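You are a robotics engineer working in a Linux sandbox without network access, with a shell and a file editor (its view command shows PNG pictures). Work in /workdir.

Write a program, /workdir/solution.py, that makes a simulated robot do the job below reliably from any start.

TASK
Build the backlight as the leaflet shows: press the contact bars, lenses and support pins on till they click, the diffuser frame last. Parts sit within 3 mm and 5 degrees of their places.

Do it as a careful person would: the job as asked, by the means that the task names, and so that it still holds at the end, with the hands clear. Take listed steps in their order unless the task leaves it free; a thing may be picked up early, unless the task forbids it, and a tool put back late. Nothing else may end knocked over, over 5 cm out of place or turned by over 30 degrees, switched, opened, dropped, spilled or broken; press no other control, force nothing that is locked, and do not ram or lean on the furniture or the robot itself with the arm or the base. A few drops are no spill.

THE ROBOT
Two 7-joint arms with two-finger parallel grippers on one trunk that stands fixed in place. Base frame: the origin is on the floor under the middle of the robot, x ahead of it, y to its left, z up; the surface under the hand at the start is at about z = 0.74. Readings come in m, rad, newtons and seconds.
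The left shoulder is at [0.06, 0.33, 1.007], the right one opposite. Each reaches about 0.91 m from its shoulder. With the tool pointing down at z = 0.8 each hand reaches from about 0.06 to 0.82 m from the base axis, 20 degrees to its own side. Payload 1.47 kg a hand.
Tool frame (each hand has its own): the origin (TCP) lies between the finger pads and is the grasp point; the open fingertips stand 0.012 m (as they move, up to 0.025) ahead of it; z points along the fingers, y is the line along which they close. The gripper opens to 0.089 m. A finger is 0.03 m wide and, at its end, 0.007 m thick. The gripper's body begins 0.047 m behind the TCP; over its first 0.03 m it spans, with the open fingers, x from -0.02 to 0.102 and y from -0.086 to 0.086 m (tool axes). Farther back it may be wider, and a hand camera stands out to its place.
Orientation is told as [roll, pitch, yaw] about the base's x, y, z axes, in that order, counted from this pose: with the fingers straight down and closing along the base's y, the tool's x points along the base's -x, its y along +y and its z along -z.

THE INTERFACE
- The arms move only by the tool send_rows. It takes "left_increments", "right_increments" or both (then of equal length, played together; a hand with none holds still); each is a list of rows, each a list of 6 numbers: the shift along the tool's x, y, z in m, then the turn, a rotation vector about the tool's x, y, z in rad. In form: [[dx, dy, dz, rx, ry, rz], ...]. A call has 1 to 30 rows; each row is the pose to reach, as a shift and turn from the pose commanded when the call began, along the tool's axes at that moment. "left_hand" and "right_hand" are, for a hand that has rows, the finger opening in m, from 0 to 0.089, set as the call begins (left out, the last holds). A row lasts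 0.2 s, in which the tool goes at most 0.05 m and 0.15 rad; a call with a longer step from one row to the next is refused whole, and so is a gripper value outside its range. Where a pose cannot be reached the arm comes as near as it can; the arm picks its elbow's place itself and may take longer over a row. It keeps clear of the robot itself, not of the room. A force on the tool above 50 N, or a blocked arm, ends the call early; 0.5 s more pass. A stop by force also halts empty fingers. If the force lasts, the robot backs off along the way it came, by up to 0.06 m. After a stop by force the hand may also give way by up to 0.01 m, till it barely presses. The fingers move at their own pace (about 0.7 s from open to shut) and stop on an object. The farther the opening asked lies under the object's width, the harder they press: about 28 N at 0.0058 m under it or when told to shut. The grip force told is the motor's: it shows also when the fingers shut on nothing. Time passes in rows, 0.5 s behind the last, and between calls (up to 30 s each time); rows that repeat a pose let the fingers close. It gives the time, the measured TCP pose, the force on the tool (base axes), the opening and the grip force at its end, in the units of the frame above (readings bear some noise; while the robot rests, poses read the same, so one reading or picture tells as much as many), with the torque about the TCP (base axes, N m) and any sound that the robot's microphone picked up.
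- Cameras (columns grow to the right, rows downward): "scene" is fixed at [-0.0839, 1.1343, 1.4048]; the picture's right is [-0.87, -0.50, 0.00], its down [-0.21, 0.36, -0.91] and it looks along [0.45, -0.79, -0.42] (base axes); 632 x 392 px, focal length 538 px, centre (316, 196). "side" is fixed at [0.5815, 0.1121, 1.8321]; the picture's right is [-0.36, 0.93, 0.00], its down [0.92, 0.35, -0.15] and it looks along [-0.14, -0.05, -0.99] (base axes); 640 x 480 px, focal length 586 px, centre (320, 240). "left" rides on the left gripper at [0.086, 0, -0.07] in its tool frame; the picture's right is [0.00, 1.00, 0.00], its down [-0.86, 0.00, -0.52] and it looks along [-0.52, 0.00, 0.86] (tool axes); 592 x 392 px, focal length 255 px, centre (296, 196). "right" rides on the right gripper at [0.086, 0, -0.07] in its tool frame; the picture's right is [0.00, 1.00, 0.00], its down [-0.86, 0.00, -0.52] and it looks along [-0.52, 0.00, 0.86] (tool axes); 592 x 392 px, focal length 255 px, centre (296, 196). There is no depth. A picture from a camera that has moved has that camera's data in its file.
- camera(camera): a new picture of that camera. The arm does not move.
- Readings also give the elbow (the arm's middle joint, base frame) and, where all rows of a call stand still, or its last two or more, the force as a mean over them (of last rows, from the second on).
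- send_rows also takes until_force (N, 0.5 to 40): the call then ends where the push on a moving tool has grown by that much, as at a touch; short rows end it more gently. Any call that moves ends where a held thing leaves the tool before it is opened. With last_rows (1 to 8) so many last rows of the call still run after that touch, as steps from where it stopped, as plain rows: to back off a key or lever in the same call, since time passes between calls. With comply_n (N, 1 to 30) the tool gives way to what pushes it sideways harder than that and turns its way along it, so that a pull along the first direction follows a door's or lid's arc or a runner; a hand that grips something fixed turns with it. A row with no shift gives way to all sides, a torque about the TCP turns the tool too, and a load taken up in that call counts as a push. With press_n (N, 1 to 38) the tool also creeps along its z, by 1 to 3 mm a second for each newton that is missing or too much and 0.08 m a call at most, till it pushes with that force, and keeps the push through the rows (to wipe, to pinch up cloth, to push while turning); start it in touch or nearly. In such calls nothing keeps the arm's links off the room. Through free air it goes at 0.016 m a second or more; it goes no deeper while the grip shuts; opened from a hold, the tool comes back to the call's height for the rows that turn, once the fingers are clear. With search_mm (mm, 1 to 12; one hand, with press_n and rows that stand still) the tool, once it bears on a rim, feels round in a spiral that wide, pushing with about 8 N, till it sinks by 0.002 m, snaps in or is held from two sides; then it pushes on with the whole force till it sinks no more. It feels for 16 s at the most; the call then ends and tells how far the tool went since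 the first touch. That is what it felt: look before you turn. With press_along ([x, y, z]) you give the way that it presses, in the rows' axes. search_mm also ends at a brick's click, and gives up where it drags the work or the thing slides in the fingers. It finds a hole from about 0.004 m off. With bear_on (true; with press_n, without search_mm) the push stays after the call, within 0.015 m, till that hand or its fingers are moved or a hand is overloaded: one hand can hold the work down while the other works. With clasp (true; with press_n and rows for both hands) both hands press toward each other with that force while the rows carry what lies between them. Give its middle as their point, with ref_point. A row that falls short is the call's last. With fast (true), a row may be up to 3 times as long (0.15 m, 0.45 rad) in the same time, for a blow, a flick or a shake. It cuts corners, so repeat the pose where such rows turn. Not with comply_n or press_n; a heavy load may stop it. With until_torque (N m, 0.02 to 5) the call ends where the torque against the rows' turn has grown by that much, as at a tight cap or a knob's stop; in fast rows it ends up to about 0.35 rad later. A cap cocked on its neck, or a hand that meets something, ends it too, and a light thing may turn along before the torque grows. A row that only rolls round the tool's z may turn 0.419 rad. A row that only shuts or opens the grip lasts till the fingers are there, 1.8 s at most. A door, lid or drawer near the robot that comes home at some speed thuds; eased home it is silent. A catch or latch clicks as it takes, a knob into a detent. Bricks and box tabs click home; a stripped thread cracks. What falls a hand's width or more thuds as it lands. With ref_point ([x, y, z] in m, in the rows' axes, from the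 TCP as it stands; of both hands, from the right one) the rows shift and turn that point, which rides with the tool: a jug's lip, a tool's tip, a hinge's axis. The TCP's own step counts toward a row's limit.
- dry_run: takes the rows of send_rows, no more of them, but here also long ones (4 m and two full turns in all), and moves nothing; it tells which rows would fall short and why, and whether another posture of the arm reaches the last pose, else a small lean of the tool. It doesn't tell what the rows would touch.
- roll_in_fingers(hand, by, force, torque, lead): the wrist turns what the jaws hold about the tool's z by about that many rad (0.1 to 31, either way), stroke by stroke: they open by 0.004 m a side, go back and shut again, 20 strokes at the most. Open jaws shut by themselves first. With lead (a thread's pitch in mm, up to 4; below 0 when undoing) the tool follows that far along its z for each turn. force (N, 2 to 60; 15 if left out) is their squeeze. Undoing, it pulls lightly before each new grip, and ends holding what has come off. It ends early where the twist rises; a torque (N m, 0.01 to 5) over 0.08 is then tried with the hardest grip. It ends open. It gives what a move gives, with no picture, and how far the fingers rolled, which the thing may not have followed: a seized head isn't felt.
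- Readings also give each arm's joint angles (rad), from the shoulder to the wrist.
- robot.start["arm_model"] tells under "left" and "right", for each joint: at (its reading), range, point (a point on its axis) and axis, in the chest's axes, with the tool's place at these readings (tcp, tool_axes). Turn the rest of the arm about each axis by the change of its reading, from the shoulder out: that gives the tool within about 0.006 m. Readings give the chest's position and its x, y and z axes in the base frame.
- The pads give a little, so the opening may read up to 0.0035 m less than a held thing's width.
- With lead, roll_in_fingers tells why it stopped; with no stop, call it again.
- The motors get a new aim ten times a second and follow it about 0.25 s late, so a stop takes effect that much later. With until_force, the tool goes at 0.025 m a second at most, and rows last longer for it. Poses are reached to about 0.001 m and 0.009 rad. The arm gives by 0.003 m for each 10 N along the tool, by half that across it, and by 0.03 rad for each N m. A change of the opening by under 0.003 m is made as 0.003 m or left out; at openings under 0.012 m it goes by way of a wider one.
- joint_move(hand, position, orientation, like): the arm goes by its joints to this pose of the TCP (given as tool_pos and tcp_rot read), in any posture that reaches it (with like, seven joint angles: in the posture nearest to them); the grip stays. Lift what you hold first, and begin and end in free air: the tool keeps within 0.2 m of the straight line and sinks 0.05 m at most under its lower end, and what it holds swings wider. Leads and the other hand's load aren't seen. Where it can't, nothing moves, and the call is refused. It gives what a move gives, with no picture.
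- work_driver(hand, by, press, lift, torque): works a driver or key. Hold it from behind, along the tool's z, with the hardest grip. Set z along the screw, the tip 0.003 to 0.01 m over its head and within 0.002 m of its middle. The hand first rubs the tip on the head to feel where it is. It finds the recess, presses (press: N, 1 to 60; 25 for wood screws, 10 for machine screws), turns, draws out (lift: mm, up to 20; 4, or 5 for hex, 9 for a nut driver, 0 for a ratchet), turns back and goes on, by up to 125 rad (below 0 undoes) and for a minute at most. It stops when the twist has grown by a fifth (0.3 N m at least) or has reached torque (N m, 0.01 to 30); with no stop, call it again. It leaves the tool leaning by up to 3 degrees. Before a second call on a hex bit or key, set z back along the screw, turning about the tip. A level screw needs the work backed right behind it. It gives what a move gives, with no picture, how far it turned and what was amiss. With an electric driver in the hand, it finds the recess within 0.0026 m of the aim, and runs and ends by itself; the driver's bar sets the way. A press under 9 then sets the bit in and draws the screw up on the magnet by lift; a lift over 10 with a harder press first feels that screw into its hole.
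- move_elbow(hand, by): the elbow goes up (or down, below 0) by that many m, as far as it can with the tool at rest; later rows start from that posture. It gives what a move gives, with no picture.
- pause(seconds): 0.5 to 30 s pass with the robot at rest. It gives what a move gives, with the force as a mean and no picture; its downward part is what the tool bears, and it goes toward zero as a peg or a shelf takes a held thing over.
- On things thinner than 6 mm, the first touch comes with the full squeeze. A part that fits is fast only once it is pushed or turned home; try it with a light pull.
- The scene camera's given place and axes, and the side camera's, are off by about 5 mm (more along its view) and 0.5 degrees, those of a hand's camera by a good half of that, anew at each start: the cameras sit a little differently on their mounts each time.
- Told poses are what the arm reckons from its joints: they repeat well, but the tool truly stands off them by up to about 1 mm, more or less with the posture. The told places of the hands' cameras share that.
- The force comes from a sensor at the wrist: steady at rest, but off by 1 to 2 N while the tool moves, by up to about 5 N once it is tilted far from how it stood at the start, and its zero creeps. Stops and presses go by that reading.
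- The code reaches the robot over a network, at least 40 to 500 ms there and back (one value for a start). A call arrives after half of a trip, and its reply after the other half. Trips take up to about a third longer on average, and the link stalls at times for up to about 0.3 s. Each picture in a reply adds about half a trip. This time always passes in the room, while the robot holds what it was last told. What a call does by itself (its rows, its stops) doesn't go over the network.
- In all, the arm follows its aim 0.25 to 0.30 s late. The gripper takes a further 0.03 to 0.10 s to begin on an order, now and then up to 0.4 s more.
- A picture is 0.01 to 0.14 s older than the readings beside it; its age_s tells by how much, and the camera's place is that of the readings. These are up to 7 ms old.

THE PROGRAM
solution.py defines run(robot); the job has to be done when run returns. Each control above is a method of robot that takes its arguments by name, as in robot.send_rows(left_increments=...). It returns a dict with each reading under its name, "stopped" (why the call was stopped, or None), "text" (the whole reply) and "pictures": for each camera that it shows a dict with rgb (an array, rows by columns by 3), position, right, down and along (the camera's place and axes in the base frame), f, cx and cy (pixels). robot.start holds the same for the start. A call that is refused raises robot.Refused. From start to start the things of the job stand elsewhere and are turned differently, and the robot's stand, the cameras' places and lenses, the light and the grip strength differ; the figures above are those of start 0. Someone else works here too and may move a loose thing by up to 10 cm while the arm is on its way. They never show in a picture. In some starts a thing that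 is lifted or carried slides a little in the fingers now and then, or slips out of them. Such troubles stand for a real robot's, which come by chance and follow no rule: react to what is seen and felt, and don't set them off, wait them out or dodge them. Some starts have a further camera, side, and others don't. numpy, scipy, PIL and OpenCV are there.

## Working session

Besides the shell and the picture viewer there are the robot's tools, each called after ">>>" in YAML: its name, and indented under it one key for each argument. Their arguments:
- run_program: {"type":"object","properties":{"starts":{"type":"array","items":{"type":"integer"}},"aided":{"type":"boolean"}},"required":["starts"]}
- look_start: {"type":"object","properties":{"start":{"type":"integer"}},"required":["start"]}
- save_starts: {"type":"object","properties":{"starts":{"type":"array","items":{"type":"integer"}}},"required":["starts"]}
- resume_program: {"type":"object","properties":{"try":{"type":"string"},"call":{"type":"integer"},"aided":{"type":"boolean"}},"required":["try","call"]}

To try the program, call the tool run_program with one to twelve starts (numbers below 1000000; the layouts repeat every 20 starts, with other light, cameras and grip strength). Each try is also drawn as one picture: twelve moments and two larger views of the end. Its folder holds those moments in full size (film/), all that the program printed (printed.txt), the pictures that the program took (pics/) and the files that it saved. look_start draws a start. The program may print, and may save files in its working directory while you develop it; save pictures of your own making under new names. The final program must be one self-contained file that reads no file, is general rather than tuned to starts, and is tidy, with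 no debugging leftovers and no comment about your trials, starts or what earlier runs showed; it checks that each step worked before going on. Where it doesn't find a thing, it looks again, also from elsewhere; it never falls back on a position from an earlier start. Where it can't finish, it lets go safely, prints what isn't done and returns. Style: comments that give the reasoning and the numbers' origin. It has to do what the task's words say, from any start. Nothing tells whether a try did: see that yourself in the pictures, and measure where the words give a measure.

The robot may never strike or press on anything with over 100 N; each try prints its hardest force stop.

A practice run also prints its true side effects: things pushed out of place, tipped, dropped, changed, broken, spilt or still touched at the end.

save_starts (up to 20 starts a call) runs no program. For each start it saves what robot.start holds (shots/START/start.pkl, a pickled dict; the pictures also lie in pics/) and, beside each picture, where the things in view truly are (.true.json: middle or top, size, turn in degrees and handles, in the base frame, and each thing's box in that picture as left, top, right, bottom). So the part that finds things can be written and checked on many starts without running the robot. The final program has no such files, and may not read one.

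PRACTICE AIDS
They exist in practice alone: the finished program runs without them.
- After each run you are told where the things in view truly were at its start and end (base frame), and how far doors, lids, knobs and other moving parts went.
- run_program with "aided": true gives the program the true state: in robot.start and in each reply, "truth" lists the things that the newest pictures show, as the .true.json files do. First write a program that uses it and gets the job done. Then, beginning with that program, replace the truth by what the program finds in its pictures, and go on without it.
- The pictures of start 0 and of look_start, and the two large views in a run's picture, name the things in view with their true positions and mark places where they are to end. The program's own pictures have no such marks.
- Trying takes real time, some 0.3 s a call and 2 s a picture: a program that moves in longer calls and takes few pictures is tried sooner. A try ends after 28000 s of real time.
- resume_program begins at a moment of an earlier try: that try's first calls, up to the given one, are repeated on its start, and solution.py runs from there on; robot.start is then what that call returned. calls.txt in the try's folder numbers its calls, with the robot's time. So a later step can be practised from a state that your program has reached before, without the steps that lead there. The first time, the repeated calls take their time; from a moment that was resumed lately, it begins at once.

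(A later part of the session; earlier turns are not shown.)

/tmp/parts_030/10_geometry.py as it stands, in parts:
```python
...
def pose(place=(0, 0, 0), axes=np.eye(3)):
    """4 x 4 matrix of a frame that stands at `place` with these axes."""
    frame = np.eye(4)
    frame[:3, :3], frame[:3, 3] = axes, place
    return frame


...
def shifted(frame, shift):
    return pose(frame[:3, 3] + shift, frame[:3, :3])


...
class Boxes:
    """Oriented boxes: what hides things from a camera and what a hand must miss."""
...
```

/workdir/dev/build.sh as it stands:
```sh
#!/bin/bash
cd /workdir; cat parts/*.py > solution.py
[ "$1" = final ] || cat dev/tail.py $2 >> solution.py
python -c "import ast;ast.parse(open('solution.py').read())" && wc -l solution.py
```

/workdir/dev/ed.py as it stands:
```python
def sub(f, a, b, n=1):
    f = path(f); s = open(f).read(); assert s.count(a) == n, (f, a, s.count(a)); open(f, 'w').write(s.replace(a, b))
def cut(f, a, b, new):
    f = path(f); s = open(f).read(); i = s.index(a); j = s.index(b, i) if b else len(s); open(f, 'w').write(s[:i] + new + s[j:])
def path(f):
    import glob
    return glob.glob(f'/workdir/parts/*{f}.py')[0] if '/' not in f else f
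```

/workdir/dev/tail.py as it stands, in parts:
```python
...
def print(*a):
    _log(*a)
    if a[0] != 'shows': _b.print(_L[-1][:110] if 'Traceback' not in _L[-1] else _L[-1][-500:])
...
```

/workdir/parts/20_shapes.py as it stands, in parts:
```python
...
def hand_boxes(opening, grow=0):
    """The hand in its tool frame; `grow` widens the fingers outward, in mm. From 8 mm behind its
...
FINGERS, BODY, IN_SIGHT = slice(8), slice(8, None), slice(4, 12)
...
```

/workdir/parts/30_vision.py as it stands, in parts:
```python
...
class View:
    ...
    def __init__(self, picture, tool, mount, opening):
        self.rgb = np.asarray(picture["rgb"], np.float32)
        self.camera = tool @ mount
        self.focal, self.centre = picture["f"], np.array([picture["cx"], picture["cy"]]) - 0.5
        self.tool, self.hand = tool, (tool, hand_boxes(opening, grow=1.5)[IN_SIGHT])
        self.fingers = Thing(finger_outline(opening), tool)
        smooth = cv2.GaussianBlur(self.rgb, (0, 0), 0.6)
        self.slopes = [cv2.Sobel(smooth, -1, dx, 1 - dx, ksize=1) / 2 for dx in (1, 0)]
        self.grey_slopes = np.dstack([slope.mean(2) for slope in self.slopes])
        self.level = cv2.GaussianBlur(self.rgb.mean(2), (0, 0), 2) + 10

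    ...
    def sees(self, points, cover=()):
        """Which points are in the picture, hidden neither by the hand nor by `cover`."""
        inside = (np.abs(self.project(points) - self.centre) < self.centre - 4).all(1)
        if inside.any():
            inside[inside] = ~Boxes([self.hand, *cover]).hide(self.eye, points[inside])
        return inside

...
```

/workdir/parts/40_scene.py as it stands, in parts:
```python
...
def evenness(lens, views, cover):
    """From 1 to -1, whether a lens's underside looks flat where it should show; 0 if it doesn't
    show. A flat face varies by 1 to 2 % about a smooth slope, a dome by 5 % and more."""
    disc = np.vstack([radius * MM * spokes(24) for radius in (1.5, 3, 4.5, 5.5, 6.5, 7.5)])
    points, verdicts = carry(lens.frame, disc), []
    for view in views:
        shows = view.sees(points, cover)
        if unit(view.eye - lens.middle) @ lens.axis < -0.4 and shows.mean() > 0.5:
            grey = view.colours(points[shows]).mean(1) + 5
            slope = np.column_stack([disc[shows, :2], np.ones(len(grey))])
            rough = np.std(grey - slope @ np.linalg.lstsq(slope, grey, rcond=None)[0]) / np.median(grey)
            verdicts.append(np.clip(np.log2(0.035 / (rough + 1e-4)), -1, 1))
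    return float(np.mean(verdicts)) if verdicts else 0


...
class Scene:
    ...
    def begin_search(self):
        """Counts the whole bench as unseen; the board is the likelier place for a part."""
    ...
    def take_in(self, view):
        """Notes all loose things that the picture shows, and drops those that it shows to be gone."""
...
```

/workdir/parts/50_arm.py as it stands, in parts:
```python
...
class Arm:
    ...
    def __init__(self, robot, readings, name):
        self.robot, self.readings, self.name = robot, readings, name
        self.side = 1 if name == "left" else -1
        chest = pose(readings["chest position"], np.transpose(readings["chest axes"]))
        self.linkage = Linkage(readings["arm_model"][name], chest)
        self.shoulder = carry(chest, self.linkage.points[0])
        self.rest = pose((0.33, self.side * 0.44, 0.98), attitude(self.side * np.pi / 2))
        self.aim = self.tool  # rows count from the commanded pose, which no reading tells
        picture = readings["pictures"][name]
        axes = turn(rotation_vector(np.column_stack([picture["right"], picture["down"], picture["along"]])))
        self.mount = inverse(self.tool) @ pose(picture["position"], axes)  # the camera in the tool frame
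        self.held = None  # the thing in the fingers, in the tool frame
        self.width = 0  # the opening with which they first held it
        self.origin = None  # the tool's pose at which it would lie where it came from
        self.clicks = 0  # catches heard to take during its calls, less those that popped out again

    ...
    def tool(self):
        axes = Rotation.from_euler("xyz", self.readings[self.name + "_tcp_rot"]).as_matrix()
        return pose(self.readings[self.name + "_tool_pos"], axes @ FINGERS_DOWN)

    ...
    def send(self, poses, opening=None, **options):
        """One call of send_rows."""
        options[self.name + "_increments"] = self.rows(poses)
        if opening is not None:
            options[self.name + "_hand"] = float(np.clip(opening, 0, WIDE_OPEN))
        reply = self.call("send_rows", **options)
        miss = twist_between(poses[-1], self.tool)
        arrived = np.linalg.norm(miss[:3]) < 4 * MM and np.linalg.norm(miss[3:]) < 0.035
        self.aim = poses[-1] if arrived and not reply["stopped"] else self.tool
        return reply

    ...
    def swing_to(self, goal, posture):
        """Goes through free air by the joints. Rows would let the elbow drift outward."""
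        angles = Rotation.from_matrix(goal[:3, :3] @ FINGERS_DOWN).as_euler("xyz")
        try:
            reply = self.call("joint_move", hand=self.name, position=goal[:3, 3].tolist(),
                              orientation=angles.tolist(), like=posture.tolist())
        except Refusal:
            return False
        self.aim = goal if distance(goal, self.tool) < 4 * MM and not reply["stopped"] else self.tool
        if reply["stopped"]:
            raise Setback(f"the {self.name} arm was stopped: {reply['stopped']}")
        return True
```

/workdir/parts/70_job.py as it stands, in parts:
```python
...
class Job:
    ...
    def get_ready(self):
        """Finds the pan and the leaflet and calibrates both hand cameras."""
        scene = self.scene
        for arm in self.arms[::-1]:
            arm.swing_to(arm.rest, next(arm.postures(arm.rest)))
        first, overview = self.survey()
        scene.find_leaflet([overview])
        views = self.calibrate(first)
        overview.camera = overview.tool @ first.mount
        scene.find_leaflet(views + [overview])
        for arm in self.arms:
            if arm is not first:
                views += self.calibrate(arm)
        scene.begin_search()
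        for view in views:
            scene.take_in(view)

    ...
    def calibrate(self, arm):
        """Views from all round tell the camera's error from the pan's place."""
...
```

```bash
cd /workdir; grep "confirm\|touch \[" runs/031_start218/log.txt | sed -n 10,40p | sed 's/confirm.*-> //; s/send_rows//' | cut -c1-130; python - <<'EOF'
import glob,re,numpy as np
D=[]
for f in sorted(glob.glob('/workdir/runs/02[04689]*/log.txt')+glob.glob('/workdir/runs/03*/log.txt')):
    P={m[1]:np.array(eval(m[2])) for m in re.finditer(r'calib (\w+) \[.*?\] pan (\[.*?\])',open(f).read())}
    if len(P)==2: D.append(P['left']-P['right'])
D=np.array(D); print(len(D),D.mean(0).round(2),D.std(0).round(2),np.abs(D).max(0).round(1))
EOF
```

```text
[131 p27 258s]       touch [623.2, -26.8, 789.8] [-1.0, -0.9, 0.2]
[144 p29 278s] lens [623.0, -144.7, 754.7] t0 h0.0 s0.84  TRUE lens err[0.0, 0.3, 0.7] t0 y-90.0
[151 p30 294s]       touch [627.3, -148.8, 777.1] [0.0, 0.5, 0.6]
[161 p31 310s]       touch [658.5, 98.2, 791.0] [-0.3, 0.4, 0.4]
[174 p33 330s] lens [623.0, -200.0, 754.8] t0 h0.0 s0.77  TRUE lens err[-0.0, -0.0, 0.8] t0 y-90.0
[187 p34 360s]       touch [622.6, -201.5, 772.6] [-0.1, 0.1, 0.2]
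[194 p35 373s]       touch [655.8, 52.9, 786.1] [-0.3, -0.2, 0.7]
[207 p37 395s] lens [451.4, -106.9, 753.4] t0 h0.0 s0.79  TRUE lens err[-0.6, 0.1, -0.6] t0 y-22.0
[214 p38 412s]       touch [451.2, -106.6, 773.1] [-0.3, 0.0, 0.4]
[225 p39 428s]       touch [654.1, 8.1, 786.8] [-0.2, 0.0, 0.4]
[238 p41 449s] pin [552.1, -159.3, 752.4] t0 h0.0 s0.82  TRUE pin err[-0.9, 0.7, -2.4] t0 y-90.0
[246 p43 466s] None  TRUE pin err[3.9, 88.0, -2.9] t0 y-90.0
[254 p45 482s] pin [440.7, -194.8, 755.6] t90 h132.6 s0.59  TRUE pin err[-0.2, -0.6, -1.4] t85 y31.0
[265 p48 502s] lens [677.3, -254.5, 752.2] t0 h0.0 s0.76  TRUE lens err[-0.7, 0.5, -1.8] t0 y-90.0
[272 p49 520s]       touch [677.6, -254.6, 772.4] [-0.5, 0.1, 0.4]
[279 p50 534s]       touch [589.0, 104.0, 786.3] [-0.3, 0.0, 0.3]
[292 p52 557s] lens [715.2, -250.7, 751.9] t0 h0.0 s0.68  TRUE lens err[-0.8, 0.3, -2.1] t0 y92.0
[299 p53 573s]       touch [704.0, -250.9, 772.3] [-0.6, 0.0, 0.4]
[309 p54 589s]       touch [576.9, 52.5, 787.3] [-0.5, -0.2, 0.0]
[322 p56 612s] lens [750.0, -270.3, 742.1] t0 h0.0 s0.72  TRUE lens err[-1.0, -0.3, -1.9] t0 y-79.0
[333 p57 630s]       touch [758.1, -269.4, 762.0] [-0.6, 0.1, 0.4]
[340 p58 644s]       touch [596.0, 12.5, 787.0] [-0.5, 0.0, 0.2]
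[353 p60 664s] pin [552.0, -159.7, 753.0] t0 h0.0 s0.77  TRUE pin err[-1.0, 0.3, -1.7] t0 y-90.0
[360 p61 683s]       touch [551.8, -159.6, 772.9] [-0.6, -0.1, 0.3]
[367 p62 696s]       touch [621.4, 78.9, 785.4] [-0.4, -0.2, 0.6]
[380 p64 718s] pin [440.5, -194.6, 755.5] t90 h133.0 s0.60  TRUE pin err[-0.4, -0.4, -1.5] t85 y31.0
[394 p65 746s]       touch [461.4, 43.8, 773.9] [-0.9, -1.1, 0.4]
[404 p67 761s] pin [461.7, 52.4, 752.7] t0 h0.0 s0.82  TRUE pin err[-0.3, -0.6, -2.1] t0 y-66.0
[414 p68 782s]       touch [460.9, 52.0, 773.0] [-0.4, -0.1, 0.2]
[421 p69 793s]       touch [621.7, 31.5, 785.7] [-0.4, -0.4, 0.5]
[435 p71 818s] frame [632.7, 343.6, 760.9] t0 h-0.3 s0.62  TRUE frame err[-0.3, 0.6, -0.1] t0 y-90.0
56 [ 0.03 -0.01  0.11  0.    0.   -0.04] [0.53 0.84 0.78 0.   0.   0.13] [2.  2.2 2.7 0.  0.  0.3]
```

```bash
cd /workdir; grep -n "\.hand\b\|_tool_pos\|\.fingers" parts/*; cat > /tmp/e.py <<'EOF'
exec(open('/workdir/dev/ed.py').read())
sub('arm', '''        self.aim = self.tool  # rows count''', '''        self.offset = np.zeros(3)  # added to its told places, so that they agree with the other arm's
        self.aim = self.tool  # rows count''')
sub('arm', '''pose(self.readings[self.name + "_tool_pos"], axes''', '''pose(self.readings[self.name + "_tool_pos"] + self.offset, axes''')
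sub('arm', '''position=goal[:3, 3].tolist(),''', '''position=(goal[:3, 3] - self.offset).tolist(),''')
sub('vision', '''        self.camera = tool @ mount
        self.focal, self.centre = picture["f"], np.array([picture["cx"], picture["cy"]]) - 0.5
        self.tool, self.hand = tool, (tool, hand_boxes(opening, grow=1.5)[IN_SIGHT])
''', '''        self.tool, self.camera = tool, tool @ mount
        self.focal, self.centre = picture["f"], np.array([picture["cx"], picture["cy"]]) - 0.5
        self.hand = hand_boxes(opening, grow=1.5)[IN_SIGHT]
''')
sub('vision', '''Boxes([self.hand, *cover])''', '''Boxes([(self.tool, self.hand), *cover])''')
sub('job', '''        for arm in self.arms:
            if arm is not first:
                views += self.calibrate(arm)
        scene.begin_search()
''', '''        place, second = scene.pan.frame, next(arm for arm in self.arms if arm is not first)
        more = self.calibrate(second)
        # Each arm's reckoning has an error of its own. The pan, which both have now measured,
        # tells how far they differ.
        second.offset = (place - scene.pan.frame)[:3, 3]
        second.aim, scene.pan.frame = shifted(second.aim, second.offset), place
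        for view in more:
            view.tool, view.camera = shifted(view.tool, second.offset), shifted(view.camera, second.offset)
        scene.begin_search()
''')
sub('job', '''        for view in views:
            scene.take_in(view)

    def survey''', '''        for view in views + more:
            scene.take_in(view)

    def survey''')
EOF
python /tmp/e.py; grep -n "\.hand\b" parts/* dev/lab.py; dev/build.sh dev
```

```text
parts/30_vision.py:23:        self.tool, self.hand = tool, (tool, hand_boxes(opening, grow=1.5)[IN_SIGHT])
parts/30_vision.py:24:        self.fingers = Thing(finger_outline(opening), tool)
parts/30_vision.py:45:            inside[inside] = ~Boxes([self.hand, *cover]).hide(self.eye, points[inside])
parts/30_vision.py:83:        if thing is not self.fingers:
parts/30_vision.py:173:            known = [(view.fingers, freedom(), slice(0))] if len(mount_freedom) else []
parts/30_vision.py:219:    scores = sum(slide(view.fingers, [view], -shifts @ view.camera[:3, :3].T) for view in views)
parts/50_arm.py:96:        return pose(self.readings[self.name + "_tool_pos"], axes @ FINGERS_DOWN)
parts/30_vision.py:23:        self.hand = hand_boxes(opening, grow=1.5)[IN_SIGHT]
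parts/30_vision.py:45:            inside[inside] = ~Boxes([(self.tool, self.hand), *cover]).hide(self.eye, points[inside])
2646 solution.py
```

>>> run_program:
  starts: [218,307]
  aided: true

```text
start 218: the program ran to its end; ended at 952 s after 503 calls; force stops 0; side effects: none; picture: runs/033_start218/film.png
truly, at the start (base frame, m): led strip middle [0.456, 0.055, 0.761], turned -90.0 degrees; led strip middle [0.504, 0.055, 0.761], turned -90.0 degrees; led lens middle [0.623, -0.145, 0.754], turned -90.0 degrees; led lens middle [0.623, -0.2, 0.754], turned -90.0 degrees; led lens middle [0.716, -0.251, 0.754], turned 92.0 degrees; led lens middle [0.452, -0.107, 0.754], turned -22.0 degrees; led lens middle [0.678, -0.255, 0.754], turned -90.0 degrees; support pin middle [0.553, -0.16, 0.759], turned -90.0 degrees; contact bar middle [0.48, 0.375, 0.755], turned -90.0 degrees; support pin middle [0.436, -0.193, 0.757], turned 133.0 degrees; contact bar middle [0.48, 0.305, 0.755], turned -90.0 degrees; diffuser frame middle [0.633, 0.343, 0.761], turned -90.0 degrees; backlight work board middle [0.578, 0.075, 0.766], turned -90.0 degrees; backlight pan middle [0.623, 0.055, 0.764], turned -90.0 degrees
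truly, at the end (base frame, m): led strip middle [0.589, 0.054, 0.762], turned -90.0 degrees; led strip middle [0.655, 0.054, 0.762], turned -90.0 degrees; led lens middle [0.655, 0.102, 0.766], turned -105.0 degrees; led lens middle [0.655, 0.006, 0.766], turned -75.0 degrees; led lens middle [0.589, 0.054, 0.766], turned 107.0 degrees; led lens middle [0.655, 0.054, 0.766], turned -16.0 degrees; led lens middle [0.589, 0.102, 0.766], turned -45.0 degrees; support pin middle [0.623, 0.078, 0.769], turned -90.0 degrees; contact bar middle [0.623, -0.029, 0.767], turned -90.0 degrees; support pin middle [0.623, 0.03, 0.769], turned -76.0 degrees; contact bar middle [0.623, 0.137, 0.767], turned -90.0 degrees; diffuser frame middle [0.623, 0.054, 0.781], turned -90.0 degrees
[503 p78 952s] The backlight is built.

start 307: the program ran to its end; ended at 857 s after 512 calls; force stops 0; side effects: none; picture: runs/033_start307/film.png
truly, at the start (base frame, m): led strip middle [0.456, 0.005, 0.761], turned -90.0 degrees; led strip middle [0.504, 0.005, 0.761], turned -90.0 degrees; led lens middle [0.623, -0.195, 0.754], turned -90.0 degrees; led lens middle [0.623, -0.25, 0.754], turned -90.0 degrees; led lens middle [0.714, -0.293, 0.754], turned -102.0 degrees; led lens middle [0.458, -0.22, 0.754], turned 94.0 degrees; led lens middle [0.462, -0.257, 0.754], turned 27.0 degrees; led lens middle [0.678, -0.305, 0.754], turned -90.0 degrees; support pin middle [0.553, -0.21, 0.759], turned -90.0 degrees; contact bar middle [0.48, 0.325, 0.755], turned -90.0 degrees; support pin middle [0.503, -0.28, 0.757], turned -63.0 degrees; contact bar middle [0.481, 0.224, 0.755], turned -91.0 degrees; diffuser frame middle [0.633, 0.293, 0.761], turned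 -90.0 degrees; backlight work board middle [0.578, 0.025, 0.766], turned -90.0 degrees; backlight pan middle [0.623, 0.005, 0.764], turned -90.0 degrees
truly, at the end (base frame, m): led strip middle [0.591, 0.005, 0.762], turned -90.0 degrees; led strip middle [0.657, 0.005, 0.762], turned -90.0 degrees; led lens middle [0.657, -0.043, 0.766], turned -66.0 degrees; led lens middle [0.591, 0.053, 0.766], turned -60.0 degrees; led lens middle [0.657, 0.053, 0.766], turned -72.0 degrees; led lens middle [0.591, -0.043, 0.766], turned 129.0 degrees; led lens middle [0.657, 0.005, 0.766], turned 42.0 degrees; led lens middle [0.591, 0.005, 0.766], turned -60.0 degrees; support pin middle [0.624, 0.029, 0.769], turned -65.0 degrees; contact bar middle [0.624, -0.078, 0.767], turned -90.0 degrees; support pin middle [0.624, -0.019, 0.769], turned 174.0 degrees; contact bar middle [0.624, 0.088, 0.767], turned -90.0 degrees; diffuser frame middle [0.624, 0.005, 0.781], turned -90.0 degrees
[169 p30 293s] Setback: the right arm was stopped in row 4 (right hand): the held thing left the tool; the com
[351 p56 585s] Setback: the fingers closed to 0.0 mm on the lens.
[512 p79 857s] The backlight is built.
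```

```bash
cd /workdir; python dev/verify.py 033; for s in 218 307; do grep "held s" runs/033_start$s/log.txt | sed 's/.*pan \[[^,]*, [^,]*, \([^,]*\),.*/\1/' | tr '\n' ' '; echo; done; grep -B9 -A12 "closed to 0.0" runs/033_start307/log.txt | grep -v "lower from" | cut -c1-170; grep "confirm.*None" runs/033_*/log.txt | cut -c10-190
```

```text
033_start218 worst 0.5 mm snaps 11 pops 0 thuds 0 searches 1 presses28 1 setbacks 0 refused 0 noplan 0 falsecf 2
033_start307 worst 1.1 mm snaps 11 pops 0 thuds 0 searches 0 presses28 0 setbacks 2 refused 0 noplan 0 falsecf 1
747.1 747.2 747.2 747.3 747.7 747.0 748.1 747.4 747.7 747.6 747.3 746.9 746.5 
749.9 750.1 749.6 750.7 750.1 750.0 749.7 749.6 750.2 749.9 750.0 749.9 749.7 
[322 p53 537s]   held s0.74 [-0.5, -0.0, 26.7, -127.4, 127.2, -0.0]  TRUE lens err[0.1, 0.8, -0.3] t1 y-60.0 pan [622.0, 5.6, 750.2, 0.0, 0.0, 0.0]
[324 p53 540s]     send_rows  touch [589.6, 5.5, 789.4] [-0.8, 0.0, 0.5]
[325 p53 543s]     send_rows {'press_n': 21} heard: snap [589.5, 5.6, 788.0] [-4.0, -1.8, 21.3]
[329 p53 550s] SEATED lens [589.0, 5.6, 766.7] t0 h0.0  TRUE lens err[0.0, 0.6, -19.3] t1 y-60.0
[337 p55 560s] confirm lens [457.7, -221.4, 754.1] t0 h0.0 -> lens [458.1, -220.0, 755.3] t0 h0.0 s0.73  TRUE lens err[0.1, 0.0, 1.3] t0 y94.0
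[341 p55 572s]   plan right seat [0, 0] open27 grip [458.0, -220.0, 777.0] yaw-270 lean0 release [589.0, -42.0, 788.0] yaw-255 lean0
[342 p56 572s]   refit True lens [458.0, -220.1, 755.3] t0 h0.0  TRUE lens err[0.0, -0.1, 1.3] t0 y94.0
[347 p56 579s]     send_rows  touch [458.1, -219.9, 774.8] [-0.9, 0.2, 0.7]
[351 p56 585s] Setback: the fingers closed to 0.0 mm on the lens.
[359 p58 594s] confirm lens [458.0, -220.1, 755.3] t0 h0.0 -> None  TRUE pin err[-47.0, 58.9, -1.7] t85 y39.0
[367 p60 607s] confirm lens [538.6, -257.9, 754.7] t0 h0.0 -> lens [538.6, -258.0, 755.2] t0 h0.0 s0.69  TRUE lens err[0.6, 0.0, 1.2] t0 y84.0
[371 p60 618s]   plan right seat [0, 0] open27 grip [539.0, -258.0, 777.0] yaw-165 lean0 release [589.0, -42.0, 788.0] yaw-120 lean0
[372 p61 618s]   refit True lens [538.1, -258.2, 755.2] t0 h0.0  TRUE lens err[0.1, -0.2, 1.2] t0 y84.0
[374 p61 622s]     send_rows  touch [538.2, -258.0, 775.1] [-0.9, 0.1, 0.5]
[377 p61 626s]   picked [0.1, 0.0, 25.5, 178.5, 23.5, 0.0] w 0.018
[379 p62 630s]   held s0.58 [0.2, 0.2, 25.6, -178.5, -23.5, -0.0]  TRUE lens err[0.4, -0.3, 0.7] t0 y129.0 pan [622.0, 5.8, 749.9, 0.0, 0.0, 0.0]
[381 p62 634s]     send_rows  touch [589.0, -42.4, 788.8] [-1.1, 0.2, 0.7]
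[382 p62 637s]     send_rows {'press_n': 21} heard: snap [589.0, -42.3, 787.6] [-3.2, -1.1, 21.5]
[386 p62 643s] SEATED lens [589.0, -42.2, 766.4] t0 h0.0  TRUE lens err[-0.0, -0.2, -19.6] t0 y129.0
[394 p64 652s] confirm pin [552.8, -210.9, 754.2] t0 h0.0 -> pin [552.9, -209.9, 754.9] t0 h0.0 s0.76  TRUE pin err[-0.1, 0.1, 0.1] t0 y-90.0
start218/log.txt:[190 p33 368s] confirm lens [454.9, 102.6, 754.5] t97 h-40.2 -> None  TRUE lens err[-200.1, -0.4, -11.5] t0 y-105.0
start218/log.txt:[198 p35 386s] confirm lens [450.8, -108.7, 751.3] t0 h0.0 -> None  TRUE lens err[-55.2, -30.7, -2.7] t0 y-31.0
start307/log.txt:[359 p58 594s] confirm lens [458.0, -220.1, 755.3] t0 h0.0 -> None  TRUE pin err[-47.0, 58.9, -1.7] t85 y39.0
```

>>> run_program:
  starts: [310,311,312,313,314,315,316,317,318,319]

```text
start 310: the program ran to its end; ended at 789 s after 429 calls; force stops 0; side effects: none; picture: runs/034_start310/film.png
truly, at the start (base frame, m): led strip middle [0.306, -0.095, 0.761], turned -90.0 degrees; led strip middle [0.354, -0.095, 0.761], turned -90.0 degrees; led lens middle [0.473, -0.295, 0.754], turned -90.0 degrees; led lens middle [0.473, -0.35, 0.754], turned -90.0 degrees; led lens middle [0.341, -0.389, 0.754], turned -138.0 degrees; led lens middle [0.437, -0.289, 0.754], turned -34.0 degrees; led lens middle [0.564, -0.375, 0.754], turned 180.0 degrees; led lens middle [0.528, -0.405, 0.754], turned -90.0 degrees; support pin middle [0.403, -0.31, 0.759], turned -90.0 degrees; contact bar middle [0.33, 0.225, 0.755], turned -90.0 degrees; support pin middle [0.403, -0.38, 0.759], turned -90.0 degrees; contact bar middle [0.33, 0.155, 0.755], turned -90.0 degrees; diffuser frame middle [0.483, 0.193, 0.761], turned -90.0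 degrees; backlight work board middle [0.428, -0.075, 0.766], turned -90.0 degrees; backlight pan middle [0.473, -0.095, 0.764], turned -90.0 degrees; backlight leaflet middle [0.739, -0.012, 0.873], turned -81.0 degrees
truly, at the end (base frame, m): led strip middle [0.44, -0.096, 0.762], turned -90.0 degrees; led strip middle [0.506, -0.096, 0.762], turned -90.0 degrees; led lens middle [0.506, -0.048, 0.766], turned -105.0 degrees; led lens middle [0.44, -0.048, 0.766], turned -60.0 degrees; led lens middle [0.44, -0.144, 0.766], turned -108.0 degrees; led lens middle [0.506, -0.096, 0.766], turned -19.0 degrees; led lens middle [0.506, -0.144, 0.766], turned 150.0 degrees; led lens middle [0.44, -0.096, 0.766], turned -45.0 degrees; support pin middle [0.474, -0.12, 0.769], turned -90.0 degrees; contact bar middle [0.474, -0.179, 0.767], turned -90.0 degrees; contact bar middle [0.474, -0.013, 0.767], turned -90.0 degrees; diffuser frame middle [0.474, -0.096, 0.781], turned -90.0 degrees; backlight pan middle [0.474, -0.096, 0.764], turned -90.0 degrees; backlight work board middle [0.428, -0.075, 0.766], turned -90.0 degrees
[429 p66 789s] The backlight is built.

start 311: the program ran to its end; ended at 826 s after 489 calls; force stops 0; side effects: none; picture: runs/034_start311/film.png
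truly, at the start (base frame, m): led strip middle [0.306, -0.045, 0.761], turned -90.0 degrees; led strip middle [0.354, -0.045, 0.761], turned -90.0 degrees; led lens middle [0.473, -0.245, 0.754], turned -90.0 degrees; led lens middle [0.473, -0.3, 0.754], turned -90.0 degrees; led lens middle [0.333, -0.321, 0.754], turned 164.0 degrees; led lens middle [0.571, -0.237, 0.754], turned -18.0 degrees; led lens middle [0.56, -0.405, 0.754], turned 54.0 degrees; led lens middle [0.528, -0.355, 0.754], turned -90.0 degrees; support pin middle [0.403, -0.26, 0.759], turned -90.0 degrees; contact bar middle [0.33, 0.275, 0.755], turned -90.0 degrees; support pin middle [0.403, -0.33, 0.759], turned -90.0 degrees; contact bar middle [0.33, 0.205, 0.755], turned -90.0 degrees; diffuser frame middle [0.483, 0.243, 0.761], turned -90.0 degrees; backlight pan middle [0.473, -0.045, 0.764], turned -90.0 degrees; backlight work board middle [0.428, -0.025, 0.766], turned -90.0 degrees; backlight leaflet middle [0.72, -0.112, 0.873], turned -89.0 degrees
truly, at the end (base frame, m): led strip middle [0.44, -0.046, 0.762], turned -90.0 degrees; led strip middle [0.506, -0.046, 0.762], turned -90.0 degrees; led lens middle [0.506, 0.002, 0.766], turned -60.0 degrees; led lens middle [0.506, -0.094, 0.766], turned -60.0 degrees; led lens middle [0.44, 0.002, 0.766], turned -166.0 degrees; led lens middle [0.506, -0.046, 0.766], turned -4.0 degrees; led lens middle [0.44, -0.094, 0.766], turned -35.0 degrees; led lens middle [0.44, -0.046, 0.766], turned -22.0 degrees; support pin middle [0.473, -0.022, 0.769], turned -89.0 degrees; contact bar middle [0.473, 0.037, 0.767], turned -90.0 degrees; support pin middle [0.473, -0.07, 0.769], turned -31.0 degrees; contact bar middle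 [0.473, -0.129, 0.767], turned -90.0 degrees; diffuser frame middle [0.473, -0.046, 0.781], turned -90.0 degrees
[97 p22 188s] Setback: the contact bar is no longer where it was.
[489 p74 826s] The backlight is built.

start 312: the program ran to its end; ended at 1246 s after 591 calls; force stops 0; side effects: none; picture: runs/034_start312/film.png
truly, at the start (base frame, m): led strip middle [0.356, -0.045, 0.761], turned -90.0 degrees; led strip middle [0.404, -0.045, 0.761], turned -90.0 degrees; led lens middle [0.523, -0.245, 0.754], turned -90.0 degrees; led lens middle [0.523, -0.3, 0.754], turned -90.0 degrees; led lens middle [0.615, -0.35, 0.754], turned -28.0 degrees; led lens middle [0.451, -0.205, 0.754], turned -86.0 degrees; led lens middle [0.607, -0.451, 0.744], turned -29.0 degrees; led lens middle [0.578, -0.355, 0.754], turned -90.0 degrees; support pin middle [0.453, -0.26, 0.759], turned -90.0 degrees; contact bar middle [0.38, 0.275, 0.755], turned -90.0 degrees; support pin middle [0.648, -0.276, 0.747], turned -101.0 degrees; contact bar middle [0.38, 0.205, 0.755], turned -90.0 degrees; diffuser frame middle [0.533, 0.243, 0.761], turned -90.0 degrees; backlight work board middle [0.478, -0.025, 0.766], turned -90.0 degrees; backlight pan middle [0.523, -0.045, 0.764], turned -90.0 degrees; backlight leaflet middle [0.789, 0.043, 0.873], turned -93.0 degrees
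truly, at the end (base frame, m): led strip middle [0.49, -0.045, 0.762], turned -90.0 degrees; led strip middle [0.556, -0.045, 0.762], turned -90.0 degrees; led lens middle [0.556, 0.003, 0.766], turned -60.0 degrees; led lens middle [0.556, -0.093, 0.766], turned -75.0 degrees; led lens middle [0.49, 0.003, 0.766], turned 62.0 degrees; led lens middle [0.556, -0.045, 0.766], turned -70.0 degrees; led lens middle [0.49, -0.045, 0.766], turned -22.0 degrees; led lens middle [0.49, -0.093, 0.766], turned -60.0 degrees; support pin middle [0.523, -0.02, 0.769], turned -90.0 degrees; contact bar middle [0.523, -0.127, 0.767], turned -90.0 degrees; support pin middle [0.523, -0.068, 0.769], turned -145.0 degrees; contact bar middle [0.523, 0.039, 0.767], turned -90.0 degrees; diffuser frame middle [0.523, -0.044, 0.781], turned -90.0 degrees
[222 p41 470s] Setback: no grip fits the lens where it lies.
[591 p91 1246s] The backlight is built.

start 313: the program ran to its end; ended at 846 s after 489 calls; force stops 0; side effects: none; picture: runs/034_start313/film.png
truly, at the start (base frame, m): led strip middle [0.356, -0.145, 0.761], turned -90.0 degrees; led strip middle [0.404, -0.145, 0.761], turned -90.0 degrees; led lens middle [0.523, -0.345, 0.754], turned -90.0 degrees; led lens middle [0.523, -0.4, 0.754], turned -90.0 degrees; led lens middle [0.356, -0.448, 0.754], turned -56.0 degrees; led lens middle [0.365, -0.353, 0.754], turned 10.0 degrees; led lens middle [0.611, -0.396, 0.754], turned 134.0 degrees; led lens middle [0.578, -0.455, 0.754], turned -90.0 degrees; support pin middle [0.453, -0.36, 0.759], turned -90.0 degrees; contact bar middle [0.38, 0.175, 0.755], turned -90.0 degrees; support pin middle [0.4, -0.439, 0.757], turned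 103.0 degrees; contact bar middle [0.38, 0.105, 0.755], turned -90.0 degrees; diffuser frame middle [0.533, 0.143, 0.761], turned -90.0 degrees; backlight pan middle [0.523, -0.145, 0.764], turned -90.0 degrees; backlight work board middle [0.478, -0.125, 0.766], turned -90.0 degrees; backlight leaflet middle [0.788, -0.097, 0.873], turned -91.0 degrees
truly, at the end (base frame, m): led strip middle [0.489, -0.146, 0.762], turned -90.0 degrees; led strip middle [0.555, -0.146, 0.762], turned -90.0 degrees; led lens middle [0.489, -0.098, 0.766], turned -60.0 degrees; led lens middle [0.489, -0.146, 0.766], turned -60.0 degrees; led lens middle [0.489, -0.194, 0.766], turned -23.0 degrees; led lens middle [0.555, -0.098, 0.766], turned 40.0 degrees; led lens middle [0.555, -0.146, 0.766], turned 139.0 degrees; led lens middle [0.555, -0.194, 0.766], turned -60.0 degrees; support pin middle [0.523, -0.17, 0.769], turned -90.0 degrees; contact bar middle [0.523, -0.229, 0.767], turned -90.0 degrees; support pin middle [0.523, -0.122, 0.769], turned -73.0 degrees; contact bar middle [0.523, -0.063, 0.767], turned -90.0 degrees; diffuser frame middle [0.523, -0.146, 0.781], turned -90.0 degrees; backlight pan middle [0.523, -0.146, 0.764], turned -90.0 degrees; backlight work board middle [0.478, -0.125, 0.766], turned -90.0 degrees
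[441 p71 764s] Setback: the frame doesn't meet the pan's wall.
[489 p76 846s] The backlight is built.

start 314: the program ran to its end; ended at 790 s after 448 calls; force stops 0; side effects: none; picture: runs/034_start314/film.png
truly, at the start (base frame, m): led strip middle [0.306, -0.145, 0.761], turned -90.0 degrees; led strip middle [0.354, -0.145, 0.761], turned -90.0 degrees; led lens middle [0.473, -0.345, 0.754], turned -90.0 degrees; led lens middle [0.473, -0.4, 0.754], turned -90.0 degrees; led lens middle [0.274, -0.306, 0.754], turned 57.0 degrees; led lens middle [0.324, -0.426, 0.754], turned 57.0 degrees; led lens middle [0.528, -0.455, 0.754], turned -90.0 degrees; support pin middle [0.403, -0.36, 0.759], turned -90.0 degrees; contact bar middle [0.33, 0.175, 0.755], turned -90.0 degrees; support pin middle [0.403, -0.43, 0.759], turned -90.0 degrees; contact bar middle [0.33, 0.105, 0.755], turned -90.0 degrees; diffuser frame middle [0.483, 0.143, 0.761], turned -90.0 degrees; backlight work board middle [0.428, -0.125, 0.766], turned -90.0 degrees; backlight pan middle [0.473, -0.145, 0.764], turned -90.0 degrees; backlight leaflet middle [0.741, -0.122, 0.873], turned -91.0 degrees
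truly, at the end (base frame, m): led strip middle [0.44, -0.146, 0.762], turned -90.0 degrees; led strip middle [0.506, -0.146, 0.762], turned -90.0 degrees; led lens middle [0.506, -0.098, 0.766], turned -60.0 degrees; led lens middle [0.506, -0.194, 0.766], turned -60.0 degrees; led lens middle [0.44, -0.146, 0.766], turned 72.0 degrees; led lens middle [0.506, -0.146, 0.766], turned 102.0 degrees; led lens middle [0.44, -0.098, 0.766], turned -60.0 degrees; support pin middle [0.473, -0.121, 0.769], turned -32.0 degrees; contact bar middle [0.473, -0.228, 0.767], turned -90.0 degrees; support pin middle [0.473, -0.169, 0.769], turned -32.0 degrees; contact bar middle [0.473, -0.062, 0.767], turned -90.0 degrees; diffuser frame middle [0.473, -0.145, 0.781], turned -90.0 degrees; backlight pan middle [0.473, -0.145, 0.764], turned -90.0 degrees; backlight work board middle [0.428, -0.125, 0.766], turned -90.0 degrees
[448 p70 790s] The backlight is built.

start 315: the program ran to its end; ended at 1003 s after 477 calls; force stops 0; side effects: none; picture: runs/034_start315/film.png
truly, at the start (base frame, m): led strip middle [0.256, -0.045, 0.761], turned -90.0 degrees; led strip middle [0.304, -0.045, 0.761], turned -90.0 degrees; led lens middle [0.423, -0.245, 0.754], turned -90.0 degrees; led lens middle [0.423, -0.3, 0.754], turned -90.0 degrees; led lens middle [0.291, -0.345, 0.754], turned 10.0 degrees; led lens middle [0.558, -0.166, 0.744], turned 73.0 degrees; led lens middle [0.519, -0.384, 0.754], turned 91.0 degrees; led lens middle [0.478, -0.355, 0.754], turned -90.0 degrees; support pin middle [0.353, -0.26, 0.759], turned -90.0 degrees; contact bar middle [0.28, 0.275, 0.755], turned -90.0 degrees; support pin middle [0.517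, -0.299, 0.757], turned 93.0 degrees; contact bar middle [0.28, 0.205, 0.755], turned -90.0 degrees; diffuser frame middle [0.433, 0.243, 0.761], turned -90.0 degrees; backlight pan middle [0.423, -0.045, 0.764], turned -90.0 degrees; backlight leaflet middle [0.684, 0.052, 0.873], turned -89.0 degrees; backlight work board middle [0.378, -0.025, 0.766], turned -90.0 degrees
truly, at the end (base frame, m): led strip middle [0.39, -0.046, 0.762], turned -90.0 degrees; led strip middle [0.456, -0.046, 0.762], turned -90.0 degrees; led lens middle [0.456, 0.002, 0.766], turned -60.0 degrees; led lens middle [0.39, -0.046, 0.766], turned 25.0 degrees; led lens middle [0.456, -0.094, 0.766], turned 133.0 degrees; led lens middle [0.39, -0.094, 0.766], turned 1.0 degrees; led lens middle [0.39, 0.002, 0.766], turned -60.0 degrees; contact bar middle [0.424, -0.128, 0.767], turned -90.0 degrees; support pin middle [0.424, -0.069, 0.769], turned -61.0 degrees; contact bar middle [0.424, 0.038, 0.767], turned -90.0 degrees; diffuser frame middle [0.424, -0.045, 0.781], turned -90.0 degrees
[477 p72 1003s] The backlight is built.

start 316: the program ran to its end; ended at 882 s after 485 calls; force stops 0; side effects: none; picture: runs/034_start316/film.png
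truly, at the start (base frame, m): led strip middle [0.306, -0.095, 0.761], turned -90.0 degrees; led strip middle [0.354, -0.095, 0.761], turned -90.0 degrees; led lens middle [0.473, -0.295, 0.754], turned -90.0 degrees; led lens middle [0.473, -0.35, 0.754], turned -90.0 degrees; led lens middle [0.351, -0.393, 0.754], turned -53.0 degrees; led lens middle [0.584, -0.222, 0.754], turned 46.0 degrees; led lens middle [0.56, -0.37, 0.754], turned 148.0 degrees; led lens middle [0.528, -0.405, 0.754], turned -90.0 degrees; support pin middle [0.403, -0.31, 0.759], turned -90.0 degrees; contact bar middle [0.33, 0.225, 0.755], turned -90.0 degrees; support pin middle [0.317, -0.376, 0.757], turned 57.0 degrees; contact bar middle [0.33, 0.155, 0.755], turned -90.0 degrees; diffuser frame middle [0.483, 0.193, 0.761], turned -90.0 degrees; backlight leaflet middle [0.73, -0.031, 0.873], turned -93.0 degrees; backlight pan middle [0.473, -0.095, 0.764], turned -90.0 degrees; backlight work board middle [0.428, -0.075, 0.766], turned -90.0 degrees
truly, at the end (base frame, m): led strip middle [0.439, -0.096, 0.762], turned -90.0 degrees; led strip middle [0.505, -0.096, 0.762], turned -90.0 degrees; led lens middle [0.505, -0.096, 0.766], turned -60.0 degrees; led lens middle [0.439, -0.048, 0.766], turned -60.0 degrees; led lens middle [0.439, -0.144, 0.766], turned -24.0 degrees; led lens middle [0.505, -0.144, 0.766], turned 61.0 degrees; led lens middle [0.505, -0.048, 0.766], turned 178.0 degrees; led lens middle [0.439, -0.096, 0.766], turned -45.0 degrees; support pin middle [0.472, -0.072, 0.769], turned -89.0 degrees; contact bar middle [0.472, -0.179, 0.767], turned -90.0 degrees; support pin middle [0.472, -0.12, 0.769], turned -86.0 degrees; contact bar middle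 [0.472, -0.013, 0.767], turned -90.0 degrees; diffuser frame middle [0.472, -0.096, 0.781], turned -90.0 degrees; backlight pan middle [0.472, -0.096, 0.764], turned -90.0 degrees; backlight work board middle [0.428, -0.075, 0.766], turned -90.0 degrees
[283 p48 522s] Setback: the lens is no longer where it was.
[485 p74 881s] The backlight is built.

start 317: the program ran to its end; ended at 1463 s after 834 calls; force stops 0; side effects: none; picture: runs/034_start317/film.png
truly, at the start (base frame, m): led strip middle [0.306, -0.095, 0.761], turned -90.0 degrees; led strip middle [0.354, -0.095, 0.761], turned -90.0 degrees; led lens middle [0.473, -0.295, 0.754], turned -90.0 degrees; led lens middle [0.473, -0.35, 0.754], turned -90.0 degrees; led lens middle [0.571, -0.481, 0.749], turned -157.0 degrees; led lens middle [0.574, -0.214, 0.754], turned 141.0 degrees; led lens middle [0.55, -0.341, 0.754], turned -115.0 degrees; led lens middle [0.528, -0.405, 0.754], turned -90.0 degrees; support pin middle [0.403, -0.31, 0.759], turned -90.0 degrees; contact bar middle [0.33, 0.225, 0.755], turned -90.0 degrees; support pin middle [0.325, -0.336, 0.757], turned -117.0 degrees; contact bar middle [0.33, 0.155, 0.755], turned -90.0 degrees; diffuser frame middle [0.483, 0.193, 0.761], turned -90.0 degrees; backlight work board middle [0.428, -0.075, 0.766], turned -90.0 degrees; backlight pan middle [0.473, -0.095, 0.764], turned -90.0 degrees; backlight leaflet middle [0.741, -0.12, 0.873], turned -95.0 degrees
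truly, at the end (base frame, m): led strip middle [0.439, -0.096, 0.762], turned -90.0 degrees; led strip middle [0.505, -0.096, 0.762], turned -90.0 degrees; led lens middle [0.505, -0.048, 0.766], turned -60.0 degrees; led lens middle [0.505, -0.144, 0.766], turned -60.0 degrees; led lens middle [0.439, -0.144, 0.766], turned -59.0 degrees; led lens middle [0.505, -0.096, 0.766], turned 162.0 degrees; led lens middle [0.439, -0.048, 0.766], turned -55.0 degrees; led lens middle [0.439, -0.096, 0.766], turned -45.0 degrees; contact bar middle [0.472, -0.179, 0.767], turned -90.0 degrees; support pin middle [0.472, -0.12, 0.769], turned 65.0 degrees; contact bar middle [0.472, -0.013, 0.767], turned -90.0 degrees; diffuser frame middle [0.472, -0.096, 0.781], turned -90.0 degrees; backlight pan middle [0.472, -0.096, 0.764], turned -90.0 degrees; backlight work board middle [0.428, -0.075, 0.766], turned -90.0 degrees
[341 p55 603s] Setback: no grip fits the lens where it lies.
[389 p57 667s] Setback: no grip fits the lens where it lies.
[558 p95 976s] Setback: no grip fits the lens where it lies.
[664 p113 1164s] Setback: the right arm was stopped in row 10 (right hand): the held thing left the tool; the 
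[834 p137 1463s] The backlight is built.

start 318: the program ran to its end; ended at 896 s after 473 calls; force stops 0; side effects: none; picture: runs/034_start318/film.png
truly, at the start (base frame, m): led strip middle [0.456, 0.055, 0.761], turned -90.0 degrees; led strip middle [0.504, 0.055, 0.761], turned -90.0 degrees; led lens middle [0.623, -0.145, 0.754], turned -90.0 degrees; led lens middle [0.623, -0.2, 0.754], turned -90.0 degrees; led lens middle [0.716, -0.251, 0.754], turned 92.0 degrees; led lens middle [0.452, -0.107, 0.754], turned -22.0 degrees; led lens middle [0.678, -0.255, 0.754], turned -90.0 degrees; support pin middle [0.553, -0.16, 0.759], turned -90.0 degrees; contact bar middle [0.48, 0.375, 0.755], turned -90.0 degrees; support pin middle [0.436, -0.193, 0.757], turned 133.0 degrees; contact bar middle [0.48, 0.305, 0.755], turned -90.0 degrees; diffuser frame middle [0.633, 0.343, 0.761], turned -90.0 degrees; backlight work board middle [0.578, 0.075, 0.766], turned -90.0 degrees; backlight pan middle [0.623, 0.055, 0.764], turned -90.0 degrees; backlight leaflet middle [0.89, 0.164, 0.873], turned -91.0 degrees
truly, at the end (base frame, m): led strip middle [0.59, 0.054, 0.762], turned -90.0 degrees; led strip middle [0.656, 0.054, 0.762], turned -90.0 degrees; led lens middle [0.656, 0.102, 0.766], turned -105.0 degrees; led lens middle [0.656, 0.054, 0.766], turned -75.0 degrees; led lens middle [0.59, 0.054, 0.766], turned 107.0 degrees; led lens middle [0.656, 0.006, 0.766], turned -22.0 degrees; led lens middle [0.59, 0.102, 0.766], turned -45.0 degrees; support pin middle [0.623, 0.078, 0.769], turned -90.0 degrees; contact bar middle [0.623, -0.029, 0.767], turned -90.0 degrees; support pin middle [0.623, 0.03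, 0.769], turned -87.0 degrees; contact bar middle [0.623, 0.137, 0.767], turned -90.0 degrees; diffuser frame middle [0.623, 0.054, 0.781], turned -90.0 degrees
[473 p72 896s] The backlight is built.

start 319: the program ran to its end; ended at 901 s after 488 calls; force stops 0; side effects: none; picture: runs/034_start319/film.png
truly, at the start (base frame, m): led strip middle [0.256, 0.005, 0.761], turned -90.0 degrees; led strip middle [0.304, 0.005, 0.761], turned -90.0 degrees; led lens middle [0.423, -0.195, 0.754], turned -90.0 degrees; led lens middle [0.423, -0.25, 0.754], turned -90.0 degrees; led lens middle [0.516, -0.341, 0.754], turned -3.0 degrees; led lens middle [0.301, -0.176, 0.754], turned -100.0 degrees; led lens middle [0.505, -0.228, 0.754], turned 125.0 degrees; led lens middle [0.478, -0.305, 0.754], turned -90.0 degrees; support pin middle [0.353, -0.21, 0.759], turned -90.0 degrees; contact bar middle [0.288, 0.397, 0.755], turned 97.0 degrees; contact bar middle [0.28, 0.255, 0.755], turned -90.0 degrees; diffuser frame middle [0.433, 0.293, 0.761], turned -90.0 degrees; backlight pan middle [0.423, 0.005, 0.764], turned -90.0 degrees; backlight work board middle [0.378, 0.025, 0.766], turned -90.0 degrees; backlight leaflet middle [0.69, -0.024, 0.873], turned -89.0 degrees
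truly, at the end (base frame, m): led strip middle [0.39, 0.004, 0.762], turned -90.0 degrees; led strip middle [0.456, 0.004, 0.762], turned -90.0 degrees; led lens middle [0.39, 0.052, 0.766], turned -60.0 degrees; led lens middle [0.39, 0.004, 0.766], turned -60.0 degrees; led lens middle [0.456, -0.044, 0.766], turned -33.0 degrees; led lens middle [0.456, 0.052, 0.766], turned -85.0 degrees; led lens middle [0.456, 0.004, 0.766], turned 155.0 degrees; led lens middle [0.39, -0.044, 0.766], turned -60.0 degrees; support pin middle [0.424, 0.028, 0.769], turned -90.0 degrees; contact bar middle [0.424, 0.087, 0.767], turned -90.0 degrees; diffuser frame middle [0.424, 0.004, 0.781], turned -90.0 degrees
[126 p26 241s] Setback: the contact bar is no longer where it was.
[488 p74 901s] The backlight is built.
```

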